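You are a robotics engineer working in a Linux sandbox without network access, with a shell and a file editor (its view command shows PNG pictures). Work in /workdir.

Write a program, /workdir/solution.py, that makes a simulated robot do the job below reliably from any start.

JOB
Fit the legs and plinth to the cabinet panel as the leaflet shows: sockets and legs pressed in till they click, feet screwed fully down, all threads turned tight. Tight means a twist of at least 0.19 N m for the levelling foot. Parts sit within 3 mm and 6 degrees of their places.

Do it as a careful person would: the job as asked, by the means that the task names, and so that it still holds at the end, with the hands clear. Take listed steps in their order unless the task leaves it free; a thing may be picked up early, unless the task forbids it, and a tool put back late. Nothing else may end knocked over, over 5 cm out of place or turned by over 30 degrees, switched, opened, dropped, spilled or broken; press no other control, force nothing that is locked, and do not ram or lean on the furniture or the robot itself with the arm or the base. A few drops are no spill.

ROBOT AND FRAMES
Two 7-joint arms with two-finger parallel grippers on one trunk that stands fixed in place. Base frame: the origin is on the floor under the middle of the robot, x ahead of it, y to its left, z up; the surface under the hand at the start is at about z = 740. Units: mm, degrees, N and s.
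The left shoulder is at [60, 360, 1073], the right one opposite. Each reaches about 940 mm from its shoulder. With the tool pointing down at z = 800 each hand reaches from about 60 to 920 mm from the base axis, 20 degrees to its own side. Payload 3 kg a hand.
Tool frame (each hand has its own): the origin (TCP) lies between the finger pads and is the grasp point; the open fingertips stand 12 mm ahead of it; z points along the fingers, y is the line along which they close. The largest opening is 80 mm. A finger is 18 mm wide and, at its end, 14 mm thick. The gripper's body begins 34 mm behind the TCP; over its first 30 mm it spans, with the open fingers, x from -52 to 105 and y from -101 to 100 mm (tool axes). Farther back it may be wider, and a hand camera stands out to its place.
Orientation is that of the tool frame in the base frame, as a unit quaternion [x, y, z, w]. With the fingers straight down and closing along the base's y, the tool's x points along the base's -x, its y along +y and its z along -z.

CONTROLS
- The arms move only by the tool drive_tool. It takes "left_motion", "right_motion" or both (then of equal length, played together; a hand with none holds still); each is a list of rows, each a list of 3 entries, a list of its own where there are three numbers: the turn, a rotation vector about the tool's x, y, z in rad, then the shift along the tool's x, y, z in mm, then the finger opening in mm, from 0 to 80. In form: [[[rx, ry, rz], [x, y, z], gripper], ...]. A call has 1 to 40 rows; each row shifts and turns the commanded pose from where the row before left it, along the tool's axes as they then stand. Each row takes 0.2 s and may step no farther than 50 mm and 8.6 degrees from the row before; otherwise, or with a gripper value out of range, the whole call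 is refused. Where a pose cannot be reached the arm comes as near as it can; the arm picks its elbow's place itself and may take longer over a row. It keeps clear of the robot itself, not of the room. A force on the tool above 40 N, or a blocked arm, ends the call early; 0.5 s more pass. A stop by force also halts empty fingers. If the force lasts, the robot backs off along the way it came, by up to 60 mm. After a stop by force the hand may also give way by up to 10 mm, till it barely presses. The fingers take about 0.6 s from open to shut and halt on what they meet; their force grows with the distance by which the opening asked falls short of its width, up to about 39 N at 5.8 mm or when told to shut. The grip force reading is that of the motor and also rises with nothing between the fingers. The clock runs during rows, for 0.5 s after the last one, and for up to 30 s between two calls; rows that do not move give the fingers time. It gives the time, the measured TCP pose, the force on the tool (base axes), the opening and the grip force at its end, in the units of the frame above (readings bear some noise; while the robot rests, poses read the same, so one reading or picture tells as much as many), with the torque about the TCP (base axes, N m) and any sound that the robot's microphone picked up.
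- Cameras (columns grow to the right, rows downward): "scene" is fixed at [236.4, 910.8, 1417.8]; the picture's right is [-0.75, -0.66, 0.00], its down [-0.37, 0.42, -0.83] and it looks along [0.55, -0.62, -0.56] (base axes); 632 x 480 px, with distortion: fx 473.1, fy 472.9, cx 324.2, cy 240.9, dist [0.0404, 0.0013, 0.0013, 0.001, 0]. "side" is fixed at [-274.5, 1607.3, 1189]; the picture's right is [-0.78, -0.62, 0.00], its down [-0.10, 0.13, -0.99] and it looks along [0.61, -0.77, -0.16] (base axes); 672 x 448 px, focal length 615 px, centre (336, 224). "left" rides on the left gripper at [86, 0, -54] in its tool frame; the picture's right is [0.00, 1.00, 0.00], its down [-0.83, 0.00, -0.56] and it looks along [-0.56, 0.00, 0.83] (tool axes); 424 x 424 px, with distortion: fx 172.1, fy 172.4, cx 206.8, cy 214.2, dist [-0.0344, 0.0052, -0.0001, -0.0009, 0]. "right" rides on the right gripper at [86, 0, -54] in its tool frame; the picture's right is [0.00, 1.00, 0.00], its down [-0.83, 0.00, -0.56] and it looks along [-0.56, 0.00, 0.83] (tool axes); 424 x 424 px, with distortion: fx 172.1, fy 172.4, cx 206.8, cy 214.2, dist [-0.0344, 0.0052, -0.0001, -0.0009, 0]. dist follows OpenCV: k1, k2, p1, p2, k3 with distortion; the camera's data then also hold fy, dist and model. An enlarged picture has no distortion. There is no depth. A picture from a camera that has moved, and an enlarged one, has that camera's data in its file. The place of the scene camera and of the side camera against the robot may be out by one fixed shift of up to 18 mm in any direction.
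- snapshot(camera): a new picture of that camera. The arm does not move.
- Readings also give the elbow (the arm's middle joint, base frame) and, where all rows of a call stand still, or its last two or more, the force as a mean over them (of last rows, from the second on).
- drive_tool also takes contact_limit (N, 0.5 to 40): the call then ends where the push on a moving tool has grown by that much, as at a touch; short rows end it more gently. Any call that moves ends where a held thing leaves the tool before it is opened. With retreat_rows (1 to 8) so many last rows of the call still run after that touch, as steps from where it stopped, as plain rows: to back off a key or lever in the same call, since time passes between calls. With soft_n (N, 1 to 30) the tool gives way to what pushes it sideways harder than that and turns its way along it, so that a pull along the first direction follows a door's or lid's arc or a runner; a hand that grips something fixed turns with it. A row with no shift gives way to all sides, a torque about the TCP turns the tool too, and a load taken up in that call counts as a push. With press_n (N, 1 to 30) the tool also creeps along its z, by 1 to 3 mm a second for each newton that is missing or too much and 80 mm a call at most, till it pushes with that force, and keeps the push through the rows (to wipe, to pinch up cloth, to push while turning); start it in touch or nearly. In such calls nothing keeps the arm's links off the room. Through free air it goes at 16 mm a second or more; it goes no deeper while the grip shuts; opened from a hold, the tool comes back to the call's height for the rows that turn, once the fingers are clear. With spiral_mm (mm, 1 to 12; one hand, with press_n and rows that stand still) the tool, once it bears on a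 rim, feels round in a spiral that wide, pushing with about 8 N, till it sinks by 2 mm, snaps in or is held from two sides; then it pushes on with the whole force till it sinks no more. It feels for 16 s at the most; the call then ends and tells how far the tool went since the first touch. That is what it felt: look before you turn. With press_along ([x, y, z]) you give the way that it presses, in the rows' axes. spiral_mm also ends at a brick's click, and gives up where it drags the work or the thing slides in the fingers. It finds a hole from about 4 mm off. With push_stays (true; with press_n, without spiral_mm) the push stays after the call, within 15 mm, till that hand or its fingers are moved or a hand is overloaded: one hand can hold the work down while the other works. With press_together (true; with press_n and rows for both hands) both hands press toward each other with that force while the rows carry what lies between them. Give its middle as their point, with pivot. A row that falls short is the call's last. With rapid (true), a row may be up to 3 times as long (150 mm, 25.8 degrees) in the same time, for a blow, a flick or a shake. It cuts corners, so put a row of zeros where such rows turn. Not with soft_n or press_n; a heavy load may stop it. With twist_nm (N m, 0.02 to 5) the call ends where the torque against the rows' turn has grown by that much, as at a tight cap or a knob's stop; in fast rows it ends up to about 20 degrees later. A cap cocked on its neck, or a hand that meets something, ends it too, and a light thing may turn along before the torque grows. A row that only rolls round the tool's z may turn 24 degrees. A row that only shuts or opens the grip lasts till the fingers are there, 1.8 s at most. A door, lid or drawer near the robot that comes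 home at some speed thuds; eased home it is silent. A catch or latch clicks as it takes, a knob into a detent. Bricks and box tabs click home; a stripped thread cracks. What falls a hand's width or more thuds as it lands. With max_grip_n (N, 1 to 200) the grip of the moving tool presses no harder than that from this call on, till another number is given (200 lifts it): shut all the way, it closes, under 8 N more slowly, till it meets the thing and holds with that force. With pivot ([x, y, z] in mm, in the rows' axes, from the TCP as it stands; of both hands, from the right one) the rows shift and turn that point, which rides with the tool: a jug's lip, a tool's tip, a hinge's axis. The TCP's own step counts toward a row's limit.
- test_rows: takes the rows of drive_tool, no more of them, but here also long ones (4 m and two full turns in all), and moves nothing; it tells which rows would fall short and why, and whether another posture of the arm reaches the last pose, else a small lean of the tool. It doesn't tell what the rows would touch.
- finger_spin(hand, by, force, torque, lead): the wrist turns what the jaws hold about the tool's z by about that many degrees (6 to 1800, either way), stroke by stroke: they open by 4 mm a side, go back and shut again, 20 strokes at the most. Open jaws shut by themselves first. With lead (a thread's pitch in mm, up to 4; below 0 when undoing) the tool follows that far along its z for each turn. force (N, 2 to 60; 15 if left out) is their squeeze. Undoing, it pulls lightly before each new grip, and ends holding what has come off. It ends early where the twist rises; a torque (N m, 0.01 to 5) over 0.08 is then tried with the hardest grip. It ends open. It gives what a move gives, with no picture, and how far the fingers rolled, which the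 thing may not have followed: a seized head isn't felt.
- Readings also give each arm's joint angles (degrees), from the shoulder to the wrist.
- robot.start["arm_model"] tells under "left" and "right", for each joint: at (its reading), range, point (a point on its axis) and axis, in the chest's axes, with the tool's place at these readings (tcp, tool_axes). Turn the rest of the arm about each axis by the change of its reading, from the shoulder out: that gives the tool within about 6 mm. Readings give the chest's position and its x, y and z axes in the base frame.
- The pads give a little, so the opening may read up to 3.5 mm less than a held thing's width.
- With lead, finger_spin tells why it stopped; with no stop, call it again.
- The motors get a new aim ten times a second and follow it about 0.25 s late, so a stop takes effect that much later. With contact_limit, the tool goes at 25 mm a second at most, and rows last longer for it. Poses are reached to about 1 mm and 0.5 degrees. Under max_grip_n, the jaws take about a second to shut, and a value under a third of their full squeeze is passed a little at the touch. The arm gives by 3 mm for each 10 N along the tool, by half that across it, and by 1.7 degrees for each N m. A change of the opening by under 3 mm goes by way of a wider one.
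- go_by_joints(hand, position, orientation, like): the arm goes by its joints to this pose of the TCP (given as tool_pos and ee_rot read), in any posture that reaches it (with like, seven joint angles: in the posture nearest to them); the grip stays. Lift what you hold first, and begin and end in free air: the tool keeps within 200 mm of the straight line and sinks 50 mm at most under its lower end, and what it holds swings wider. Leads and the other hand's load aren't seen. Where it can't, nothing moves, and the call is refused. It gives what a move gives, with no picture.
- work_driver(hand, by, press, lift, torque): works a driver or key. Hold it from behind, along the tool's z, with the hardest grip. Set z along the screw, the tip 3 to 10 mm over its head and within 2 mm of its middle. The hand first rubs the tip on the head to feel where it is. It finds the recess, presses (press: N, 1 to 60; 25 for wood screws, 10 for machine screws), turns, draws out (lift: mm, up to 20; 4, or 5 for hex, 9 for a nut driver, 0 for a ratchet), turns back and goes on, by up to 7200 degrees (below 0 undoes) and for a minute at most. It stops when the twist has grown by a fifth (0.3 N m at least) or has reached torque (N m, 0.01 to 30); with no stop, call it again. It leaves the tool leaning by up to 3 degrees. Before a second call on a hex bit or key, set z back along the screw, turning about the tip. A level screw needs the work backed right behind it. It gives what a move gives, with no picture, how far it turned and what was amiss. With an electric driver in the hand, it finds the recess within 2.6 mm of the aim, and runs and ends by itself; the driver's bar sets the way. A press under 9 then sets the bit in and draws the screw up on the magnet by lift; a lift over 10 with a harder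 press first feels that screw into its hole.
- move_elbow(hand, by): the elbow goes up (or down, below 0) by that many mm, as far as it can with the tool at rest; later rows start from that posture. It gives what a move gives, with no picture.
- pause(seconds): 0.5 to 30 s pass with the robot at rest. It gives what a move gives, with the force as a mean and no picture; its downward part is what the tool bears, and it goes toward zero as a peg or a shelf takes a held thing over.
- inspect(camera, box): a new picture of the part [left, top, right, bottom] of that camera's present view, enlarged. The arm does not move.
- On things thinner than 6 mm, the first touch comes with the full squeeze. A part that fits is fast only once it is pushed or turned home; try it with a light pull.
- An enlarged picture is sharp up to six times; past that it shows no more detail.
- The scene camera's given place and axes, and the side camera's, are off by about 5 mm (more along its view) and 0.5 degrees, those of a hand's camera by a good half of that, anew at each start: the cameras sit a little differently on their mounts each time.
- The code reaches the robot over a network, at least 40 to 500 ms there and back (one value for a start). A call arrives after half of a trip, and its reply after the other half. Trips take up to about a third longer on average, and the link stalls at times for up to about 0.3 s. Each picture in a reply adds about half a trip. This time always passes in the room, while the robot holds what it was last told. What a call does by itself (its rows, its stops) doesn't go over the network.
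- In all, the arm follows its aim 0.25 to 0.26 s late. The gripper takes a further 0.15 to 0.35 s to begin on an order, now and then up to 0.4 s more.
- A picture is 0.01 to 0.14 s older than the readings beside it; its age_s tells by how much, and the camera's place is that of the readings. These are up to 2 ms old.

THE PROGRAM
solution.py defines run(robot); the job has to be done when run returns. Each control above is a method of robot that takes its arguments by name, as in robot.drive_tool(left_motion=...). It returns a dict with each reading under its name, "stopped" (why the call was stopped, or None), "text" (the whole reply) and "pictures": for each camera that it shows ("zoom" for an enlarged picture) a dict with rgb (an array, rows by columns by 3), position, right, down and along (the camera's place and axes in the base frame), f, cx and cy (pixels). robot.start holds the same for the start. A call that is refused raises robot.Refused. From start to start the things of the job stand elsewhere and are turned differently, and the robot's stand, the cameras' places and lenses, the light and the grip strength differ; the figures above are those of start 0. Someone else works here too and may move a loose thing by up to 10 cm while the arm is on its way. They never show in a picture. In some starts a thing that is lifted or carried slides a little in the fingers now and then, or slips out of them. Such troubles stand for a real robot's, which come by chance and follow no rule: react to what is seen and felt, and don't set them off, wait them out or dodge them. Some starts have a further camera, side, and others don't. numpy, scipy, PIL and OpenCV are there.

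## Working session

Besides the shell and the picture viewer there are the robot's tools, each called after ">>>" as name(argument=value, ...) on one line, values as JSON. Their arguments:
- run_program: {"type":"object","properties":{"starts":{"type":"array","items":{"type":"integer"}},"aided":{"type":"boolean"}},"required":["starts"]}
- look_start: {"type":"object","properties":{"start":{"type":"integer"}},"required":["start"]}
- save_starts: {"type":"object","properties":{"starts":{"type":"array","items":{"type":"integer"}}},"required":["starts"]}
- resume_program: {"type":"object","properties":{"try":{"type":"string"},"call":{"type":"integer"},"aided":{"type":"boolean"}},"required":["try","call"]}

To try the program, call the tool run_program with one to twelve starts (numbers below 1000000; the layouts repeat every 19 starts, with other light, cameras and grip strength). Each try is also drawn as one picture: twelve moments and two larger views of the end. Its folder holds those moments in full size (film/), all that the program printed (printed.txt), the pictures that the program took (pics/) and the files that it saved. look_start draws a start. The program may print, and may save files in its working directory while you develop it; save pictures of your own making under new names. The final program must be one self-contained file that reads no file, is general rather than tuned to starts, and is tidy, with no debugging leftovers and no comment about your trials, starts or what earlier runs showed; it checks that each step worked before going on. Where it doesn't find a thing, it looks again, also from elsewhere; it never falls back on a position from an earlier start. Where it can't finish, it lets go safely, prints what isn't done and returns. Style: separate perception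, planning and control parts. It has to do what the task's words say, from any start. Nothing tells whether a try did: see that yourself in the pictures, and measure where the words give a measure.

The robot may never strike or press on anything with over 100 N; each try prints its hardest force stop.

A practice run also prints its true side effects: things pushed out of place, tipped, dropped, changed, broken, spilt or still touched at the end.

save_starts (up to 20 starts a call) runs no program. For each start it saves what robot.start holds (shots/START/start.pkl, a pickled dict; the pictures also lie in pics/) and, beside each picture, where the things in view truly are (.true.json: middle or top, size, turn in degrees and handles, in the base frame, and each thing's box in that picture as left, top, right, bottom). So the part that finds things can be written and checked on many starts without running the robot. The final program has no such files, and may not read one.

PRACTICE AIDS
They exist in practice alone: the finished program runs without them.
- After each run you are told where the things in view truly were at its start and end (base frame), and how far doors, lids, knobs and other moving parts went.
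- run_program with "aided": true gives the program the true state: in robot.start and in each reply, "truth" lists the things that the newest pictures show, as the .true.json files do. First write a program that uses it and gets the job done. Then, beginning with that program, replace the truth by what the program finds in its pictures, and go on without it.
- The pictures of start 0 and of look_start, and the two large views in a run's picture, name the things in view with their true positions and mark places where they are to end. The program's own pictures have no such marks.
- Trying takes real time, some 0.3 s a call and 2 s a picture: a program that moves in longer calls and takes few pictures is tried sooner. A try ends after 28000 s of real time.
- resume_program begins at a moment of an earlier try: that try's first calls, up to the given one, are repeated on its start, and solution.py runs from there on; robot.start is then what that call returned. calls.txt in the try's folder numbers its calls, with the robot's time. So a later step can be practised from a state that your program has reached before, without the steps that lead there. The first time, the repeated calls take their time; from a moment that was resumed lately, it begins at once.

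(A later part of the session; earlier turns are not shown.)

>>> run_program(starts=[103,111,107,1,9,0,112,113,114,115,116,117], aided=true)

```text
start 103: the program ran to its end; ended at 1409 s after 554 calls; force stops 0; side effects: none; picture: runs/023_start103/film.png
truly, at the start (base frame, mm): cabinet bottom panel middle [810.0, 202.0, 749.0], turned -82.0 degrees; plinth clip middle [589.0, -8.0, 749.0], turned -90.0 degrees; plinth clip middle [575.0, -117.0, 749.0], turned -88.0 degrees; cabinet plinth middle [732.0, -207.0, 816.0], turned -90.0 degrees; leg socket middle [611.0, 430.0, 767.0], turned -90.0 degrees; leg tube middle [613.0, 530.0, 806.0], turned -90.0 degrees; levelling foot middle [611.0, 74.0, 762.0], turned -111.0 degrees; leg socket middle [695.0, 430.0, 767.0], turned -90.0 degrees; leg tube middle [689.0, 530.0, 806.0], turned -90.0 degrees; levelling foot middle [681.0, -134.0, 762.0], turned -103.0 degrees; leg socket middle [779.0, 430.0, 767.0], turned -90.0 degrees; leg tube middle [765.0, 530.0, 806.0], turned -90.0 degrees; levelling foot middle [800.0, -23.0, 762.0], turned -75.0 degrees; leg socket middle [863.0, 430.0, 767.0], turned -90.0 degrees; leg tube middle [841.0, 530.0, 806.0], turned -90.0 degrees; levelling foot middle [693.0, -38.0, 762.0], turned -87.0 degrees
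truly, at the end (base frame, mm): cabinet bottom panel middle [690.0, 196.0, 749.0], turned 179.0 degrees; plinth clip middle [794.0, 123.0, 797.0], turned -91.0 degrees; plinth clip middle [583.0, 129.0, 797.0], turned -90.0 degrees; cabinet plinth middle [725.0, -88.0, 748.0], turned 90.0 degrees; leg socket middle [587.0, 279.0, 768.0], turned -1.0 degrees; leg tube middle [794.0, 131.0, 830.0], turned -92.0 degrees; levelling foot middle [794.0, 131.0, 886.0], turned -140.0 degrees; leg socket middle [797.0, 274.0, 768.0], turned 179.0 degrees; leg tube middle [797.0, 273.0, 830.0], turned -91.0 degrees; levelling foot middle [583.0, 137.0, 886.0], turned -39.0 degrees; leg socket middle [793.0, 132.0, 768.0], turned 179.0 degrees; leg tube middle [583.0, 137.0, 830.0], turned -92.0 degrees; levelling foot middle [588.0, 279.0, 886.0], turned -35.0 degrees; leg socket middle [583.0, 137.0, 768.0], turned 179.0 degrees; leg tube middle [587.0, 279.0, 830.0], turned -91.0 degrees; levelling foot middle [797.0, 273.0, 885.0], turned -37.0 degrees
the plinth: the plinth slipped out of the fingers
the plinth: the plinth is not where it was expected
the plinth: the plinth is not where it was expected
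the plinth: the plinth is not where it was expected
the plinth: the plinth is not where it was expected
the plinth: the plinth is not where it was expected
Not done: the plinth

start 111: the program ran to its end; ended at 1457 s after 544 calls; force stops 0; side effects: none; picture: runs/023_start111/film.png
truly, at the start (base frame, mm): cabinet bottom panel middle [741.0, 190.0, 749.0], turned -98.0 degrees; plinth clip middle [578.0, -42.0, 749.0], turned -87.0 degrees; plinth clip middle [599.0, -135.0, 749.0], turned -77.0 degrees; cabinet plinth middle [732.0, -207.0, 816.0], turned -90.0 degrees; leg socket middle [611.0, 430.0, 767.0], turned -90.0 degrees; leg tube middle [613.0, 530.0, 806.0], turned -90.0 degrees; levelling foot middle [706.0, -34.0, 762.0], turned -66.0 degrees; leg socket middle [695.0, 430.0, 767.0], turned -90.0 degrees; leg tube middle [689.0, 530.0, 806.0], turned -90.0 degrees; levelling foot middle [706.0, -124.0, 762.0], turned -72.0 degrees; leg socket middle [779.0, 430.0, 767.0], turned -90.0 degrees; leg tube middle [765.0, 530.0, 806.0], turned -90.0 degrees; levelling foot middle [871.0, -28.0, 762.0], turned -118.0 degrees; leg socket middle [863.0, 430.0, 767.0], turned -90.0 degrees; leg tube middle [841.0, 530.0, 806.0], turned -90.0 degrees; levelling foot middle [862.0, -135.0, 762.0], turned -96.0 degrees
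truly, at the end (base frame, mm): cabinet bottom panel middle [695.0, 192.0, 749.0], turned 177.0 degrees; plinth clip middle [797.0, 116.0, 797.0], turned -92.0 degrees; plinth clip middle [587.0, 127.0, 797.0], turned -92.0 degrees; cabinet plinth middle [722.0, -261.0, 810.0], turned -91.0 degrees; leg socket middle [586.0, 135.0, 768.0], turned -3.0 degrees; leg tube middle [797.0, 124.0, 830.0], turned -93.0 degrees; levelling foot middle [797.0, 124.0, 885.0], turned -22.0 degrees; leg socket middle [804.0, 266.0, 768.0], turned 177.0 degrees; leg tube middle [804.0, 266.0, 830.0], turned -93.0 degrees; levelling foot middle [804.0, 266.0, 886.0], turned -10.0 degrees; leg socket middle [595.0, 277.0, 768.0], turned 177.0 degrees; leg tube middle [586.0, 135.0, 830.0], turned -93.0 degrees; levelling foot middle [595.0, 277.0, 885.0], turned -71.0 degrees; leg socket middle [797.0, 124.0, 768.0], turned 177.0 degrees; leg tube middle [595.0, 277.0, 830.0], turned -93.0 degrees; levelling foot middle [586.0, 135.0, 886.0], turned -46.0 degrees
socket 1: the socket does not show in the fingers
socket 1: the socket slipped out of the fingers
the plinth: the plinth slipped out of the fingers
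the plinth: the right arm did not get through
the plinth: the right arm did not get through
the plinth: the right arm did not get through
the plinth: the right arm did not get through
the plinth: the right arm did not get through
clearing the right hand: the right arm did not get through
Not done: the plinth

start 107: the program ran to its end; ended at 1514 s after 579 calls; force stops 1, the hardest at 40 N; side effects: none; picture: runs/023_start107/film.png
truly, at the start (base frame, mm): cabinet bottom panel middle [795.0, 231.0, 749.0], turned -90.0 degrees; plinth clip middle [604.0, 92.0, 749.0], turned -90.0 degrees; plinth clip middle [606.0, -17.0, 749.0], turned -93.0 degrees; cabinet plinth middle [732.0, -207.0, 816.0], turned -90.0 degrees; leg socket middle [611.0, 430.0, 767.0], turned -90.0 degrees; leg tube middle [613.0, 530.0, 806.0], turned -90.0 degrees; levelling foot middle [705.0, -19.0, 762.0], turned -91.0 degrees; leg socket middle [695.0, 430.0, 767.0], turned -90.0 degrees; leg tube middle [689.0, 530.0, 806.0], turned -90.0 degrees; levelling foot middle [713.0, -123.0, 762.0], turned -111.0 degrees; leg socket middle [779.0, 430.0, 767.0], turned -90.0 degrees; leg tube middle [765.0, 530.0, 806.0], turned -90.0 degrees; levelling foot middle [842.0, 23.0, 762.0], turned -93.0 degrees; leg socket middle [863.0, 430.0, 767.0], turned -90.0 degrees; leg tube middle [841.0, 530.0, 806.0], turned -90.0 degrees; levelling foot middle [873.0, -63.0, 762.0], turned -86.0 degrees
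truly, at the end (base frame, mm): cabinet bottom panel middle [688.0, 196.0, 749.0], turned 179.0 degrees; plinth clip middle [583.0, 128.0, 797.0], turned -91.0 degrees; plinth clip middle [792.0, 125.0, 797.0], turned -90.0 degrees; cabinet plinth middle [733.0, -207.0, 816.0], turned -90.0 degrees; leg socket middle [792.0, 133.0, 768.0], turned 179.0 degrees; leg tube middle [582.0, 136.0, 830.0], turned -91.0 degrees; levelling foot middle [795.0, 276.0, 886.0], turned -55.0 degrees; leg socket middle [794.0, 275.0, 768.0], turned 179.0 degrees; leg tube middle [793.0, 133.0, 830.0], turned -91.0 degrees; levelling foot middle [582.0, 136.0, 886.0], turned -44.0 degrees; leg socket middle [584.0, 278.0, 768.0], turned 179.0 degrees; leg tube middle [795.0, 275.0, 830.0], turned -91.0 degrees; levelling foot middle [793.0, 133.0, 885.0], turned -86.0 degrees; leg socket middle [583.0, 136.0, 768.0], turned 179.0 degrees; leg tube middle [585.0, 278.0, 830.0], turned -91.0 degrees; levelling foot middle [585.0, 278.0, 886.0], turned -50.0 degrees
socket 1: the socket slipped out of the fingers
leg 3: the leg slipped out of the fingers
the plinth: the right arm did not get through
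the plinth: the right arm did not get through
the plinth: the right arm did not get through
the plinth: the right arm did not get through
the plinth: the right arm did not get through
the plinth: the right arm did not get through
Not done: the plinth

start 1: the program ran to its end; ended at 1216 s after 473 calls; force stops 0; side effects: none; picture: runs/023_start1/film.png
truly, at the start (base frame, mm): cabinet bottom panel middle [797.0, 197.0, 749.0], turned -83.0 degrees; plinth clip middle [588.0, -37.0, 749.0], turned -70.0 degrees; plinth clip middle [590.0, -133.0, 749.0], turned -101.0 degrees; cabinet plinth middle [732.0, -207.0, 816.0], turned -90.0 degrees; leg socket middle [611.0, 430.0, 767.0], turned -90.0 degrees; leg tube middle [613.0, 530.0, 806.0], turned -90.0 degrees; levelling foot middle [594.0, 101.0, 762.0], turned -82.0 degrees; leg socket middle [695.0, 430.0, 767.0], turned -90.0 degrees; leg tube middle [689.0, 530.0, 806.0], turned -90.0 degrees; levelling foot middle [687.0, -21.0, 762.0], turned -90.0 degrees; leg socket middle [779.0, 430.0, 767.0], turned -90.0 degrees; leg tube middle [765.0, 530.0, 806.0], turned -90.0 degrees; levelling foot middle [816.0, -23.0, 762.0], turned -88.0 degrees; leg socket middle [863.0, 430.0, 767.0], turned -90.0 degrees; leg tube middle [841.0, 530.0, 806.0], turned -90.0 degrees; levelling foot middle [898.0, -105.0, 762.0], turned -127.0 degrees
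truly, at the end (base frame, mm): cabinet bottom panel middle [688.0, 197.0, 749.0], turned 179.0 degrees; plinth clip middle [793.0, 127.0, 797.0], turned -90.0 degrees; plinth clip middle [583.0, 129.0, 797.0], turned -91.0 degrees; cabinet plinth middle [687.0, 96.0, 828.0], turned -90.0 degrees; leg socket middle [584.0, 278.0, 768.0], turned -1.0 degrees; leg tube middle [793.0, 135.0, 830.0], turned -91.0 degrees; levelling foot middle [793.0, 135.0, 886.0], turned -109.0 degrees; leg socket middle [795.0, 276.0, 768.0], turned 179.0 degrees; leg tube middle [795.0, 276.0, 830.0], turned -91.0 degrees; levelling foot middle [795.0, 276.0, 885.0], turned -57.0 degrees; leg socket middle [793.0, 134.0, 768.0], turned 179.0 degrees; leg tube middle [583.0, 136.0, 830.0], turned -91.0 degrees; levelling foot middle [584.0, 136.0, 886.0], turned -50.0 degrees; leg socket middle [583.0, 136.0, 768.0], turned 179.0 degrees; leg tube middle [584.0, 279.0, 830.0], turned -91.0 degrees; levelling foot middle [583.0, 279.0, 886.0], turned -63.0 degrees
All parts are fitted.

start 9: the program ran to its end; ended at 836 s after 395 calls; force stops 1, the hardest at 40 N; side effects: none; picture: runs/023_start9/film.png
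truly, at the start (base frame, mm): cabinet bottom panel middle [717.0, 208.0, 749.0], turned -101.0 degrees; plinth clip middle [634.0, -14.0, 749.0], turned -93.0 degrees; plinth clip middle [616.0, -117.0, 749.0], turned -91.0 degrees; cabinet plinth middle [732.0, -207.0, 816.0], turned -90.0 degrees; leg socket middle [611.0, 430.0, 767.0], turned -90.0 degrees; leg tube middle [613.0, 530.0, 806.0], turned -90.0 degrees; levelling foot middle [718.0, -20.0, 762.0], turned -92.0 degrees; leg socket middle [695.0, 430.0, 767.0], turned -90.0 degrees; leg tube middle [689.0, 530.0, 806.0], turned -90.0 degrees; levelling foot middle [696.0, -131.0, 762.0], turned -105.0 degrees; leg socket middle [779.0, 430.0, 767.0], turned -90.0 degrees; leg tube middle [765.0, 530.0, 806.0], turned -90.0 degrees; levelling foot middle [792.0, -14.0, 762.0], turned -84.0 degrees; leg socket middle [863.0, 430.0, 767.0], turned -90.0 degrees; leg tube middle [841.0, 530.0, 806.0], turned -90.0 degrees; levelling foot middle [887.0, -17.0, 762.0], turned -94.0 degrees
truly, at the end (base frame, mm): cabinet bottom panel middle [694.0, 191.0, 749.0], turned 178.0 degrees; plinth clip middle [634.0, -14.0, 749.0], turned -93.0 degrees; plinth clip middle [616.0, -117.0, 749.0], turned -91.0 degrees; cabinet plinth middle [732.0, -207.0, 816.0], turned -90.0 degrees; leg socket middle [587.0, 132.0, 767.0], turned -2.0 degrees; leg tube middle [797.0, 126.0, 830.0], turned -94.0 degrees; levelling foot middle [718.0, -20.0, 762.0], turned -92.0 degrees; leg socket middle [801.0, 268.0, 768.0], turned 178.0 degrees; leg tube middle [802.0, 268.0, 830.0], turned -92.0 degrees; levelling foot middle [696.0, -131.0, 762.0], turned -105.0 degrees; leg socket middle [592.0, 274.0, 768.0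], turned 178.0 degrees; leg tube middle [765.0, 530.0, 806.0], turned -93.0 degrees; levelling foot middle [792.0, -14.0, 762.0], turned -84.0 degrees; leg socket middle [797.0, 126.0, 768.0], turned 178.0 degrees; leg tube middle [841.0, 530.0, 806.0], turned -90.0 degrees; levelling foot middle [887.0, -17.0, 762.0], turned -94.0 degrees
leg 3: the leg slipped out of the fingers
leg 3: the leg slipped out of the fingers
leg 3: the right arm did not get through
leg 4: the leg does not show in the fingers
leg 4: the leg does not show in the fingers
leg 4: the leg does not show in the fingers
leg 4: the leg does not show in the fingers
leg 4: the leg does not show in the fingers
leg 4: the leg does not show in the fingers
Not done: leg 4, leg 2, clip 3, clip 4, foot 3, foot 1, foot 4, foot 2, the plinth

start 0: the program ran to its end; ended at 1551 s after 567 calls; force stops 0; side effects: none; picture: runs/023_start0/film.png
truly, at the start (base frame, mm): cabinet bottom panel middle [765.0, 187.0, 749.0], turned -80.0 degrees; plinth clip middle [579.0, -23.0, 749.0], turned -91.0 degrees; plinth clip middle [586.0, -149.0, 749.0], turned -93.0 degrees; cabinet plinth middle [732.0, -207.0, 816.0], turned -90.0 degrees; leg socket middle [611.0, 430.0, 767.0], turned -90.0 degrees; leg tube middle [613.0, 530.0, 806.0], turned -90.0 degrees; levelling foot middle [697.0, -37.0, 762.0], turned -77.0 degrees; leg socket middle [695.0, 430.0, 767.0], turned -90.0 degrees; leg tube middle [689.0, 530.0, 806.0], turned -90.0 degrees; levelling foot middle [711.0, -141.0, 762.0], turned -85.0 degrees; leg socket middle [779.0, 430.0, 767.0], turned -90.0 degrees; leg tube middle [765.0, 530.0, 806.0], turned -90.0 degrees; levelling foot middle [842.0, -39.0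, 762.0], turned -101.0 degrees; leg socket middle [863.0, 430.0, 767.0], turned -90.0 degrees; leg tube middle [841.0, 530.0, 806.0], turned -90.0 degrees; levelling foot middle [821.0, -125.0, 762.0], turned -77.0 degrees
truly, at the end (base frame, mm): cabinet bottom panel middle [692.0, 194.0, 749.0], turned 180.0 degrees; plinth clip middle [796.0, 124.0, 797.0], turned -91.0 degrees; plinth clip middle [586.0, 124.0, 797.0], turned -99.0 degrees; cabinet plinth middle [714.0, -112.0, 753.0], turned 103.0 degrees; leg socket middle [796.0, 132.0, 768.0], turned 0.0 degrees; leg tube middle [797.0, 132.0, 830.0], turned -90.0 degrees; levelling foot middle [797.0, 132.0, 885.0], turned -43.0 degrees; leg socket middle [797.0, 274.0, 768.0], turned 180.0 degrees; leg tube middle [797.0, 274.0, 830.0], turned -90.0 degrees; levelling foot middle [796.0, 274.0, 885.0], turned 8.0 degrees; leg socket middle [587.0, 275.0, 768.0], turned 180.0 degrees; leg tube middle [587.0, 133.0, 830.0], turned -91.0 degrees; levelling foot middle [587.0, 133.0, 885.0], turned -66.0 degrees; leg socket middle [587.0, 133.0, 768.0], turned 180.0 degrees; leg tube middle [587.0, 275.0, 830.0], turned -91.0 degrees; levelling foot middle [587.0, 275.0, 886.0], turned 22.0 degrees
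the plinth: the plinth slipped out of the fingers
the plinth: the plinth is not where it was expected
the plinth: the plinth is not where it was expected
the plinth: the plinth is not where it was expected
the plinth: the plinth is not where it was expected
the plinth: the plinth is not where it was expected
Not done: the plinth

start 112: the program ran to its end; ended at 1219 s after 501 calls; force stops 0; side effects: none; picture: runs/023_start112/film.png
truly, at the start (base frame, mm): cabinet bottom panel middle [762.0, 203.0, 749.0], turned -107.0 degrees; plinth clip middle [746.0, -109.0, 749.0], turned -90.0 degrees; plinth clip middle [593.0, -96.0, 749.0], turned -104.0 degrees; cabinet plinth middle [732.0, -207.0, 816.0], turned -90.0 degrees; leg socket middle [611.0, 430.0, 767.0], turned -90.0 degrees; leg tube middle [613.0, 530.0, 806.0], turned -90.0 degrees; levelling foot middle [680.0, -20.0, 762.0], turned -89.0 degrees; leg socket middle [695.0, 430.0, 767.0], turned -90.0 degrees; leg tube middle [689.0, 530.0, 806.0], turned -90.0 degrees; levelling foot middle [678.0, -142.0, 762.0], turned -96.0 degrees; leg socket middle [779.0, 430.0, 767.0], turned -90.0 degrees; leg tube middle [765.0, 530.0, 806.0], turned -90.0 degrees; levelling foot middle [833.0, -30.0, 762.0], turned -101.0 degrees; leg socket middle [863.0, 430.0, 767.0], turned -90.0 degrees; leg tube middle [841.0, 530.0, 806.0], turned -90.0 degrees; levelling foot middle [877.0, -125.0, 762.0], turned -85.0 degrees
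truly, at the end (base frame, mm): cabinet bottom panel middle [697.0, 192.0, 749.0], turned 177.0 degrees; plinth clip middle [588.0, 129.0, 797.0], turned -93.0 degrees; plinth clip middle [798.0, 117.0, 797.0], turned -93.0 degrees; cabinet plinth middle [691.0, 91.0, 828.0], turned -93.0 degrees; leg socket middle [589.0, 136.0, 768.0], turned 177.0 degrees; leg tube middle [799.0, 124.0, 830.0], turned -93.0 degrees; levelling foot middle [799.0, 125.0, 885.0], turned -55.0 degrees; leg socket middle [807.0, 266.0, 768.0], turned 177.0 degrees; leg tube middle [807.0, 266.0, 830.0], turned -93.0 degrees; levelling foot middle [807.0, 267.0, 886.0], turned -20.0 degrees; leg socket middle [597.0, 278.0, 768.0], turned 177.0 degrees; leg tube middle [589.0, 136.0, 830.0], turned -93.0 degrees; levelling foot middle [589.0, 136.0, 886.0], turned -50.0 degrees; leg socket middle [799.0, 124.0, 768.0], turned 177.0 degrees; leg tube middle [597.0, 278.0, 830.0], turned -93.0 degrees; levelling foot middle [597.0, 278.0, 885.0], turned -36.0 degrees
All parts are fitted.

start 113: the program ran to its end; ended at 1348 s after 530 calls; force stops 1, the hardest at 40 N; side effects: none; picture: runs/023_start113/film.png
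truly, at the start (base frame, mm): cabinet bottom panel middle [748.0, 188.0, 749.0], turned -81.0 degrees; plinth clip middle [619.0, -47.0, 749.0], turned -96.0 degrees; plinth clip middle [579.0, -147.0, 749.0], turned -98.0 degrees; cabinet plinth middle [732.0, -207.0, 816.0], turned -90.0 degrees; leg socket middle [611.0, 430.0, 767.0], turned -90.0 degrees; leg tube middle [613.0, 530.0, 806.0], turned -90.0 degrees; levelling foot middle [708.0, -34.0, 762.0], turned -72.0 degrees; leg socket middle [695.0, 430.0, 767.0], turned -90.0 degrees; leg tube middle [689.0, 530.0, 806.0], turned -90.0 degrees; levelling foot middle [690.0, -122.0, 762.0], turned -99.0 degrees; leg socket middle [779.0, 430.0, 767.0], turned -90.0 degrees; leg tube middle [765.0, 530.0, 806.0], turned -90.0 degrees; levelling foot middle [823.0, -27.0, 762.0], turned -86.0 degrees; leg socket middle [863.0, 430.0, 767.0], turned -90.0 degrees; leg tube middle [841.0, 530.0, 806.0], turned -90.0 degrees; levelling foot middle [789.0, -122.0, 762.0], turned -66.0 degrees
truly, at the end (base frame, mm): cabinet bottom panel middle [691.0, 199.0, 749.0], turned 178.0 degrees; plinth clip middle [795.0, 127.0, 797.0], turned -90.0 degrees; plinth clip middle [585.0, 132.0, 797.0], turned -89.0 degrees; cabinet plinth middle [729.0, -358.0, 810.0], turned -90.0 degrees; leg socket middle [795.0, 135.0, 768.0], turned -2.0 degrees; leg tube middle [795.0, 135.0, 830.0], turned -91.0 degrees; levelling foot middle [795.0, 135.0, 886.0], turned -21.0 degrees; leg socket middle [799.0, 277.0, 768.0], turned 178.0 degrees; leg tube middle [799.0, 277.0, 830.0], turned -91.0 degrees; levelling foot middle [799.0, 276.0, 885.0], turned -37.0 degrees; leg socket middle [588.0, 282.0, 768.0], turned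 179.0 degrees; leg tube middle [585.0, 140.0, 830.0], turned -92.0 degrees; levelling foot middle [585.0, 140.0, 885.0], turned -51.0 degrees; leg socket middle [585.0, 140.0, 768.0], turned 178.0 degrees; leg tube middle [588.0, 282.0, 830.0], turned -91.0 degrees; levelling foot middle [588.0, 282.0, 885.0], turned -20.0 degrees
foot 2: the foot is not where it was expected
the plinth: the right arm did not get through
the plinth: the right arm did not get through
the plinth: the right arm did not get through
the plinth: the right arm did not get through
the plinth: the right arm did not get through
the plinth: the right arm did not get through
clearing the right hand: the right arm did not get through
Not done: the plinth

start 114: the program ran to its end; ended at 1423 s after 508 calls; force stops 0; side effects: none; picture: runs/023_start114/film.png
truly, at the start (base frame, mm): cabinet bottom panel middle [765.0, 187.0, 749.0], turned -80.0 degrees; plinth clip middle [579.0, -23.0, 749.0], turned -91.0 degrees; plinth clip middle [586.0, -149.0, 749.0], turned -93.0 degrees; cabinet plinth middle [732.0, -207.0, 816.0], turned -90.0 degrees; leg socket middle [611.0, 430.0, 767.0], turned -90.0 degrees; leg tube middle [613.0, 530.0, 806.0], turned -90.0 degrees; levelling foot middle [697.0, -37.0, 762.0], turned -77.0 degrees; leg socket middle [695.0, 430.0, 767.0], turned -90.0 degrees; leg tube middle [689.0, 530.0, 806.0], turned -90.0 degrees; levelling foot middle [711.0, -141.0, 762.0], turned -85.0 degrees; leg socket middle [779.0, 430.0, 767.0], turned -90.0 degrees; leg tube middle [765.0, 530.0, 806.0], turned -90.0 degrees; levelling foot middle [842.0, -39.0, 762.0], turned -101.0 degrees; leg socket middle [863.0, 430.0, 767.0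], turned -90.0 degrees; leg tube middle [841.0, 530.0, 806.0], turned -90.0 degrees; levelling foot middle [821.0, -125.0, 762.0], turned -77.0 degrees
truly, at the end (base frame, mm): cabinet bottom panel middle [685.0, 189.0, 749.0], turned -177.0 degrees; plinth clip middle [794.0, 125.0, 797.0], turned -86.0 degrees; plinth clip middle [584.0, 113.0, 797.0], turned -86.0 degrees; cabinet plinth middle [691.0, 86.0, 828.0], turned -87.0 degrees; leg socket middle [793.0, 133.0, 768.0], turned 3.0 degrees; leg tube middle [793.0, 133.0, 830.0], turned -86.0 degrees; levelling foot middle [793.0, 133.0, 885.0], turned -39.0 degrees; leg socket middle [785.0, 274.0, 768.0], turned -177.0 degrees; leg tube middle [786.0, 275.0, 830.0], turned -86.0 degrees; levelling foot middle [786.0, 275.0, 886.0], turned 46.0 degrees; leg socket middle [576.0, 262.0, 768.0], turned -177.0 degrees; leg tube middle [584.0, 120.0, 830.0], turned -86.0 degrees; levelling foot middle [584.0, 120.0, 886.0], turned -55.0 degrees; leg socket middle [584.0, 121.0, 768.0], turned -177.0 degrees; leg tube middle [576.0, 262.0, 830.0], turned -86.0 degrees; levelling foot middle [576.0, 262.0, 886.0], turned -7.0 degrees
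foot 4: the foot is not where it was expected
All parts are fitted.

start 115: the program ran to its end; ended at 1213 s after 473 calls; force stops 0; side effects: none; picture: runs/023_start115/film.png
truly, at the start (base frame, mm): cabinet bottom panel middle [797.0, 197.0, 749.0], turned -83.0 degrees; plinth clip middle [588.0, -37.0, 749.0], turned -70.0 degrees; plinth clip middle [590.0, -133.0, 749.0], turned -101.0 degrees; cabinet plinth middle [732.0, -207.0, 816.0], turned -90.0 degrees; leg socket middle [611.0, 430.0, 767.0], turned -90.0 degrees; leg tube middle [613.0, 530.0, 806.0], turned -90.0 degrees; levelling foot middle [594.0, 101.0, 762.0], turned -82.0 degrees; leg socket middle [695.0, 430.0, 767.0], turned -90.0 degrees; leg tube middle [689.0, 530.0, 806.0], turned -90.0 degrees; levelling foot middle [687.0, -21.0, 762.0], turned -90.0 degrees; leg socket middle [779.0, 430.0, 767.0], turned -90.0 degrees; leg tube middle [765.0, 530.0, 806.0], turned -90.0 degrees; levelling foot middle [816.0, -23.0, 762.0], turned -88.0 degrees; leg socket middle [863.0, 430.0, 767.0], turned -90.0 degrees; leg tube middle [841.0, 530.0, 806.0], turned -90.0 degrees; levelling foot middle [898.0, -105.0, 762.0], turned -127.0 degrees
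truly, at the end (base frame, mm): cabinet bottom panel middle [688.0, 196.0, 749.0], turned 178.0 degrees; plinth clip middle [790.0, 123.0, 797.0], turned -92.0 degrees; plinth clip middle [581.0, 131.0, 797.0], turned -92.0 degrees; cabinet plinth middle [685.0, 95.0, 828.0], turned -92.0 degrees; leg socket middle [586.0, 280.0, 768.0], turned -2.0 degrees; leg tube middle [791.0, 130.0, 830.0], turned -92.0 degrees; levelling foot middle [791.0, 130.0, 886.0], turned -123.0 degrees; leg socket middle [796.0, 272.0, 768.0], turned 178.0 degrees; leg tube middle [796.0, 272.0, 830.0], turned -92.0 degrees; levelling foot middle [796.0, 272.0, 885.0], turned -57.0 degrees; leg socket middle [791.0, 130.0, 768.0], turned 178.0 degrees; leg tube middle [581.0, 138.0, 830.0], turned -92.0 degrees; levelling foot middle [581.0, 138.0, 885.0], turned -55.0 degrees; leg socket middle [581.0, 138.0, 768.0], turned 178.0 degrees; leg tube middle [586.0, 280.0, 830.0], turned -92.0 degrees; levelling foot middle [586.0, 279.0, 886.0], turned -62.0 degrees
All parts are fitted.

start 116: the program ran to its end; ended at 1421 s after 552 calls; force stops 0; side effects: none; picture: runs/023_start116/film.png
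truly, at the start (base frame, mm): cabinet bottom panel middle [737.0, 215.0, 749.0], turned -97.0 degrees; plinth clip middle [587.0, -17.0, 749.0], turned -76.0 degrees; plinth clip middle [589.0, -142.0, 749.0], turned -101.0 degrees; cabinet plinth middle [732.0, -207.0, 816.0], turned -90.0 degrees; leg socket middle [611.0, 430.0, 767.0], turned -90.0 degrees; leg tube middle [613.0, 530.0, 806.0], turned -90.0 degrees; levelling foot middle [711.0, -35.0, 762.0], turned -125.0 degrees; leg socket middle [695.0, 430.0, 767.0], turned -90.0 degrees; leg tube middle [689.0, 530.0, 806.0], turned -90.0 degrees; levelling foot middle [700.0, -127.0, 762.0], turned -82.0 degrees; leg socket middle [779.0, 430.0, 767.0], turned -90.0 degrees; leg tube middle [765.0, 530.0, 806.0], turned -90.0 degrees; levelling foot middle [791.0, -39.0, 762.0], turned -89.0 degrees; leg socket middle [863.0, 430.0, 767.0], turned -90.0 degrees; leg tube middle [841.0, 530.0, 806.0], turned -90.0 degrees; levelling foot middle [872.0, -106.0, 762.0], turned -117.0 degrees
truly, at the end (base frame, mm): cabinet bottom panel middle [698.0, 195.0, 749.0], turned 177.0 degrees; plinth clip middle [798.0, 120.0, 797.0], turned -96.0 degrees; plinth clip middle [588.0, 131.0, 797.0], turned -95.0 degrees; cabinet plinth middle [690.0, 93.0, 828.0], turned -93.0 degrees; leg socket middle [590.0, 139.0, 768.0], turned -3.0 degrees; leg tube middle [800.0, 128.0, 830.0], turned -93.0 degrees; levelling foot middle [800.0, 128.0, 886.0], turned -76.0 degrees; leg socket middle [807.0, 269.0, 768.0], turned 177.0 degrees; leg tube middle [807.0, 269.0, 830.0], turned -93.0 degrees; levelling foot middle [807.0, 269.0, 886.0], turned -16.0 degrees; leg socket middle [598.0, 281.0, 768.0],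 turned 177.0 degrees; leg tube middle [590.0, 139.0, 830.0], turned 88.0 degrees; levelling foot middle [590.0, 139.0, 886.0], turned -56.0 degrees; leg socket middle [800.0, 127.0, 768.0], turned 177.0 degrees; leg tube middle [598.0, 281.0, 830.0], turned -93.0 degrees; levelling foot middle [598.0, 281.0, 886.0], turned -51.0 degrees
leg 4: the leg slipped out of the fingers
All parts are fitted.

start 117: the program ran to its end; ended at 1227 s after 470 calls; force stops 0; side effects: none; picture: runs/023_start117/film.png
truly, at the start (base frame, mm): cabinet bottom panel middle [760.0, 213.0, 749.0], turned -96.0 degrees; plinth clip middle [606.0, -37.0, 749.0], turned -70.0 degrees; plinth clip middle [620.0, -128.0, 749.0], turned -82.0 degrees; cabinet plinth middle [732.0, -207.0, 816.0], turned -90.0 degrees; leg socket middle [611.0, 430.0, 767.0], turned -90.0 degrees; leg tube middle [613.0, 530.0, 806.0], turned -90.0 degrees; levelling foot middle [694.0, -13.0, 762.0], turned -105.0 degrees; leg socket middle [695.0, 430.0, 767.0], turned -90.0 degrees; leg tube middle [689.0, 530.0, 806.0], turned -90.0 degrees; levelling foot middle [714.0, -95.0, 762.0], turned -85.0 degrees; leg socket middle [779.0, 430.0, 767.0], turned -90.0 degrees; leg tube middle [765.0, 530.0, 806.0], turned -90.0 degrees; levelling foot middle [779.0, -7.0, 762.0], turned -112.0 degrees; leg socket middle [863.0, 430.0, 767.0], turned -90.0 degrees; leg tube middle [841.0, 530.0, 806.0], turned -90.0 degrees; levelling foot middle [866.0, -140.0, 762.0], turned -73.0 degrees
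truly, at the end (base frame, mm): cabinet bottom panel middle [690.0, 196.0, 749.0], turned 179.0 degrees; plinth clip middle [794.0, 125.0, 797.0], turned -91.0 degrees; plinth clip middle [584.0, 129.0, 797.0], turned -91.0 degrees; cabinet plinth middle [689.0, 94.0, 828.0], turned -91.0 degrees; leg socket middle [587.0, 278.0, 768.0], turned -1.0 degrees; leg tube middle [794.0, 132.0, 830.0], turned -91.0 degrees; levelling foot middle [797.0, 274.0, 885.0], turned -73.0 degrees; leg socket middle [797.0, 274.0, 768.0], turned 179.0 degrees; leg tube middle [797.0, 274.0, 830.0], turned -92.0 degrees; levelling foot middle [584.0, 136.0, 886.0], turned -19.0 degrees; leg socket middle [794.0, 132.0, 768.0], turned 179.0 degrees; leg tube middle [584.0, 136.0, 830.0], turned -91.0 degrees; levelling foot middle [794.0, 132.0, 885.0], turned -140.0 degrees; leg socket middle [584.0, 136.0, 768.0], turned 179.0 degrees; leg tube middle [587.0, 278.0, 830.0], turned -92.0 degrees; levelling foot middle [587.0, 278.0, 885.0], turned -37.0 degrees
All parts are fitted.
```

```bash
cd /workdir; for s in 103 0 111 107 113; do echo "== $s"; awk '/===== the plinth/{f=1} f' runs/023_start$s/log.txt | grep -v TRUTH | awk '/!!!!!/{n++} n<1 || (n==1 && k++<1)' | tail -7 | cut -c1-230; done
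```

```text
== 103
 446 r n2 [ 733.  -210.5  901.8] y-0 l0.0 e[0.6 0.2 1.7] a0.4 F[-0.2 -0.6 -0.3] w49.6 el-125 
 447 r n2 [ 733.  -210.5  901.8] y-0 l0.0 e[0.3 0.3 0.8] a0.4 F[ 0.1 -0.5  0.5] w49.6 el-132 
 448 r n7 [ 733.  -210.5  868.8] y-0 l0.0 e[-0.2  0.2 -0.3] a0.5 F[0.2 0.1 0.5] w49.6 el-130 6 
 449 r n2 [ 733.  -210.5  868.8] y-0 l0.0 e[-0.1 -0.   0. ] a0.5 F[0.6 0.5 0.4] w12.0 el-135 
 450 r n3 [ 733.  -210.5  888.8] y-0 l0.0 e[-0.3 -0.1 -0.4] a0.4 F[-0.5 -0.4 -3.1] w12.0 el-132 
 451 r n12 [685.8  56.6 911.3] y-1 l0.1 e[  19.3 -111.3  -29.8] a0.8 F[ 0.7  0.4 -0.1] w0.1 el-145 row 9 (right hand): the held thing left the tool
!!!!! the plinth: the plinth slipped out of the fingers
== 0
 459 r n3 [ 731.2 -209.4  902.9] y-0 l0.0 e[ 1.1  0.2 -2.8] a0.3 F[ 0.  -0.3 -0.7] w49.7 el25 
 460 r n2 [ 731.2 -209.4  902.9] y-0 l0.0 e[ 0.5  1.2 -1. ] a0.3 F[ 0.2 -0.5  0.1] w49.7 el27 
 461 r n7 [ 731.2 -209.4  869.9] y-0 l0.0 e[-0.  -0.9 -0.8] a0.3 F[ 0.4 -0.3 -0.1] w49.7 el24 6 
 462 r n2 [ 731.2 -209.4  869.9] y-0 l0.0 e[-0.  -0.9 -0.7] a0.2 F[-0.  -0.2  0.4] w12.0 el21 
 463 r n3 [ 731.2 -209.4  889.9] y-0 l0.0 e[-0.2 -0.1 -0.7] a0.0 F[-0.5 -0.2 -3.6] w12.0 el26 
 464 r n12 [688.4  54.3 911. ] y-0 l0.2 e[  24.2 -151.3  -30.5] a0.3 F[-0.9  2.1 -0.1] w0.0 el20 row 8 (right hand): the held thing left the tool
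!!!!! the plinth: the plinth slipped out of the fingers
== 111
 498 r n3 [ 731.7 -360.5  907.6] y0 l0.0 e[-0.1 -0.4  0.8] a0.4 F[0.6 0.2 0.3] w49.5 el-138 
 499 r n3 [ 731.7 -360.5  896.6] y0 l0.0 e[-0.1 -0.6  0.8] a0.4 F[ 0.2  0.  -0.2] w49.5 el-142 
 500 r n7 [ 731.7 -360.5  863.6] y0 l0.0 e[ 0.3 -0.1  1. ] a0.4 F[ 0.5  0.2 -0.4] w49.5 el-142 6 
 501 r n2 [ 731.7 -360.5  863.6] y0 l0.0 e[ 0.3 -0.3  1.1] a0.4 F[-0.3  0.1  0.2] w12.1 el-142 
 502 r n3 [ 731.7 -360.5  883.6] y0 l0.0 e[ 0.6 -0.5  0.2] a0.4 F[ 0.3 -0.3 -2.7] w12.1 el-142 
 503 r n17 [687.6  51.6 912.6] y-3 l0.2 e[  23.1 -211.1  -11. ] a1.9 F[ 0.1  1.5 -0.8] w0.1 el-140 row 10 (right hand): the held thing left the tool
!!!!! the plinth: the plinth slipped out of the fingers
== 107
 560 r n3 [ 732.4 -210.6  902.4] y0 l0.0 e[ 1.9 -0.6  1.2] a0.2 F[ 0.6 -0.5  0. ] w50.3 el-129 
 561 r n2 [ 732.4 -210.6  902.4] y0 l0.0 e[ 0.9 -1.1  0.1] a0.2 F[0.1 0.3 0.1] w50.3 el-126 
 562 r n7 [ 732.4 -210.6  869.4] y0 l0.0 e[0.3 0.1 1.4] a0.1 F[-0.5  0.  -0.7] w50.3 el-138 6 
 563 r n2 [ 732.4 -210.6  869.4] y0 l0.0 e[0.1 0.1 1.2] a0.2 F[ 0.   0.1 -0. ] w11.9 el-138 
 564 r n3 [ 732.4 -210.6  889.4] y0 l0.0 e[ 0.3 -0.5  0.4] a0.2 F[ 0.7 -0.8 -3.9] w11.9 el-139 
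 565 r n12 [687.1  56.9 913.2] y-1 l0.0 e[ 11.  -62.2 -28.9] a0.4 F[-0.6  1.3 -3.7] w11.9 el-164 
!!!!! the plinth: the right arm did not get through
== 113
 511 r n3 [ 733.3 -360.9  896.2] y-0 l0.0 e[2.9 2.5 1.5] a0.3 F[ 0.7 -0.7 -1.1] w49.2 el-117 
 512 r n2 [ 733.3 -360.9  896.2] y-0 l0.0 e[ 0.3  1.  -0.1] a0.4 F[ 0.3  0.6 -0.3] w49.2 el-119 
 513 r n7 [ 733.3 -360.9  863.2] y-0 l0.0 e[-0.5  3.6  0.4] a0.3 F[-0.7 -0.7  0.4] w49.2 el-120 6 
 514 r n2 [ 733.3 -360.9  863.2] y-0 l0.0 e[-0.3  2.8  0.5] a0.1 F[ 0.  -0.6  0. ] w11.8 el-121 
 515 r n3 [ 733.3 -360.9  883.2] y-0 l0.0 e[ 0.7  2.7 -0.8] a0.2 F[-0.8  0.6 -3.3] w11.8 el-123 
 516 r n18 [687.7  59.6 911.6] y-2 l0.2 e[  4.7 -60.2 -28.6] a0.4 F[-0.7 -0.2 -2.8] w11.8 el-170 
!!!!! the plinth: the right arm did not get through
```

```bash
cd /workdir; for s in 9 111 107 116; do echo "== $s"; grep -B3 -E "slipped|not show" runs/023_start$s/log.txt | grep -v TRUTH | cut -c1-200 | head -12; grep -E "STRAYS|TUMBLED|RELAY (so|le)" runs/023_start$s/log.txt | cut -c1-200; done
```

```text
== 9
 172 l n2 [613.3 530.4 855.9] y-0 l0.0 e[-0.4  0.3 -0.5] a0.2 F[-0.1  0.1 -0. ] w21.4 el79 
 173 l n3 [613.3 530.4 875.9] y-0 l0.0 e[ 0.6 -0.3  0.4] a0.2 F[-0.3 -0.5  0.4] w21.4 el74 
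 174 l n22 [796.2 124.9 973.6] y-2 l0.1 e[-106.5  238.3  -95.7] a1.4 F[ 0.7  0.5 -1.4] w0.1 el86 row 10 (left hand): the held thing left the tool
!!!!! leg 3: the leg slipped out of the fingers
--
 225 l n2 [701.5 672.8 763.5] y2 l25.0 e[ 1.1  0.7 -0.9] a0.3 F[-0.   0.1 -0. ] w31.0 el91 
 226 l n3 [701.5 672.8 783.5] y2 l25.0 e[0.1 2.7 0.4] a0.3 F[-0.1  0.2 -0.3] w31.0 el93 
 227 l n18 [626.7 675.3 827.5] y122 l64.3 e[ 28.4   0.3 -12.6] a54.5 F[-1.2 -0.1  0.6] w0.0 el130 row 13 (left hand): the held thing left the tool
!!!!! leg 3: the leg slipped out of the fingers
--
 354 l n3 [765.5 530.4 875.9] y-0 l0.0 e[ 0.6 -0.2 -0.1] a0.2 F[-0.5  0.5 -0.3] w20.5 el121 
 355 l n21 [587.8 135.3 973.9] y-2 l0.3 e[-1.8  0.7  2.7] a0.2 F[-0.2  0.7 -1. ] w20.7 el157 
   STRAYS leg [659. 403. 760.] [659. 343. 760.] [896.   4. 760.] [758. 898. 760.]
   TUMBLED leg [659.81 374.68 758.21] tilt 93.8 q 0.48 est-true [-0.19 -0.32  0.21] yaw 9.6 truetilt 94
   RELAY leg [660. 375. 758.] t94 ('L', 'y92 l0', 32, '->', [639.0, 668.0, 756.0], 'y2 l4', 90, 90) 7s
   TUMBLED leg [700.42 672.75 756.21] tilt 90.1 q 0.49 est-true [-0.58  0.75  0.21] yaw -0.4 truetilt 90
   RELAY leg [700. 673. 756.] t90 ('L', 'y2 l25', 32, '->', [631.0, 669.0, 863.0], 'y122 l64', 1, 0) 4s
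   STRAYS leg [671. 658. 760.] [716. 700. 760.] [ 845. -500.  760.] [794. 898. 760.]
   TUMBLED leg [680.48 666.52 756.25] tilt 90.2 q 0.52 est-true [-0.52  0.52  0.25] yaw -0.0 truetilt 90
   RELAY leg [680. 667. 756.] t90 ('L', 'y40 l0', 32, '->', [642.0, 691.0, 755.0], 'y-20 l0', 90, 90) 6s
   TUMBLED leg [697.78 667.27 755.93] tilt 90.0 q 0.5 est-true [-0.22  0.27 -0.07] yaw -0.3 truetilt 90
   RELAY leg [698. 667. 756.] t90 ('L', 'y-20 l25', 32, '->', [630.0, 670.0, 863.0], 'y100 l65', 0, 0) 5s
== 111
  82 l n3 [694.5 430.4 803.6] y90 l0.0 e[ 0.4  0.  -1.2] a0.2 F[-0.5  0.3  0.3] w33.3 el67 
  83 l n14 [803.9 265.2 864.7] y-3 l0.1 e[ 1.1  0.8 -0.3] a0.2 F[ 0.6  0.3 -1. ] w25.0 el84 
  84   locate_held socket [807.01 265.4  868.45] d[ 2.33 -0.62 -0.01] yaw-4.7 dang2.1 tilt0.4 q0.09 est-true [ 4.14 -0.51 70.95] yaw -2.7 truetilt 1
!!!!! socket 1: the socket does not show in the fingers
  85 l n9 [803.9 265.2 984.7] y-3 l0.1 e[   0.8    1.1 -120.3] a0.3 F[ 0.4  0.1 -0.1] w0.0 el84 row 1 (left hand): the held thing left the tool
!!!!! socket 1: the socket slipped out of the fingers
--
 501 r n2 [ 731.7 -360.5  863.6] y0 l0.0 e[ 0.3 -0.3  1.1] a0.4 F[-0.3  0.1  0.2] w12.1 el-142 
 502 r n3 [ 731.7 -360.5  883.6] y0 l0.0 e[ 0.6 -0.5  0.2] a0.4 F[ 0.3 -0.3 -2.7] w12.1 el-142 
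 503 r n17 [687.6  51.6 912.6] y-3 l0.2 e[  23.1 -211.1  -11. ] a1.9 F[ 0.1  1.5 -0.8] w0.1 el-140 row 10 (right hand): the held thing left the tool
!!!!! the plinth: the plinth slipped out of the fingers
   STRAYS socket [806. 259. 760.] [797. 898. 760.] [839. 310. 760.] [530. -41. 760.]
   TUMBLED socket [802.51 266.72 777.32] tilt 1.2 q 0.6 est-true [-0.49  0.72  0.32] yaw -0.4 truetilt 1
== 107
 116 l n5 [694.4 431.  783.8] y90 l0.0 e[-0.6  0.7 -0.8] a0.3 F[-0.8  0.9  0.7] w56.4 el79 6 
 117 l n2 [694.4 431.  783.8] y90 l0.0 e[-0.2  0.3  1.1] a0.2 F[-0.5 -0.1  2.9] w33.2 el77 
 118 l n3 [694.4 431.  803.8] y90 l0.0 e[-1.7  0.1 -0.3] a0.3 F[-0.5  0.7 -0.2] w0.0 el78 row 3 (left hand): the held thing left the tool
!!!!! socket 1: the socket slipped out of the fingers
--
 241 l n2 [613.5 530.8 855.8] y0 l0.0 e[ 0.8 -0.8 -0.1] a0.4 F[-0.2  0.  -0.1] w21.3 el57 
 242 l n3 [613.5 530.8 875.8] y0 l0.0 e[ 1.  -0.7 -0.8] a0.3 F[ 0.4 -0.2  0.2] w21.3 el52 
 243 l n20 [795.5 134.7 974.3] y-0 l0.1 e[-19.5  40.4 -40.8] a0.4 F[ 0.3 -0.8 -0.1] w0.2 el58 row 19 (left hand): the held thing left the tool
!!!!! leg 3: the leg slipped out of the fingers
   STRAYS socket [686. 436. 760.] [794. 892. 760.] [734. 898. 760.] [617. 898. 760.]
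   TUMBLED socket [692.63 429.54 767.65] tilt 1.1 q 0.59 est-true [0.63 0.54 0.65] yaw -0.3 truetilt 0
   STRAYS leg [ 920. -491.  760.] [746. 193. 760.] [ 803. -491.  760.] [746. 133. 760.]
   TUMBLED leg [ 988.23 -508.9   799.97] tilt 43.9 q 0.03 est-true [ 251.23 -692.9    25.97] yaw 0.2 truetilt 90
   TUMBLED leg [736.99 184.2  773.98] tilt 90.0 q 0.53 est-true [-0.01  0.2  -0.02] yaw 0.4 truetilt 90
   RELAY leg [737. 184. 774.] t90 ('L', 'y-92 l0', 32, '->', [698.0, 749.0, 756.0], 'y-92 l0', 90, 90) 9s
   TUMBLED leg [698.89 812.72 756.8 ] tilt 89.8 q 0.49 est-true [-0.11 -0.28  0.8 ] yaw 0.3 truetilt 90
   RELAY leg [699. 813. 757.] t90 ('L', 'y-92 l40', 32, '->', [630.0, 810.0, 863.0], 'y-62 l50', 0, 0) 5s
== 116
 219 l n2 [765.4 530.5 856. ] y1 l0.0 e[ 0.2  0.  -0.1] a0.4 F[0.  0.2 0.1] w21.0 el70 
 220 l n3 [765.4 530.5 876. ] y1 l0.0 e[ 0.2 -0.3 -0.1] a0.4 F[-0.8  0.4  1.2] w20.3 el70 
 221 l n21 [591.6 135.2 973.9] y-2 l0.3 e[ 66.3 150.3 -88.5] a0.9 F[-0.8 -1.8  0.7] w0.1 el79 row 13 (left hand): the held thing left the tool
!!!!! leg 4: the leg slipped out of the fingers
   STRAYS leg [653. 337. 760.] [692. 385. 760.] [791. 898. 760.] [728. 898. 760.]
   TUMBLED leg [665.02 352.56 763.04] tilt 81.6 q 0.46 est-true [0.02 1.56 1.04] yaw 0.6 truetilt 82
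   RELAY leg [665. 353. 763.] t82 ('L', 'y49 l5', 32, '->', [640.0, 682.0, 757.0], 'y-11 l2', 89, 90) 10s
   TUMBLED leg [699.45 673.47 756.04] tilt 90.2 q 0.51 est-true [-1.55  1.47  0.04] yaw -0.8 truetilt 90
   RELAY leg [699. 673. 756.] t90 ('L', 'y-12 l25', 32, '->', [630.0, 669.0, 863.0], 'y108 l64', 1, 0) 4s
```

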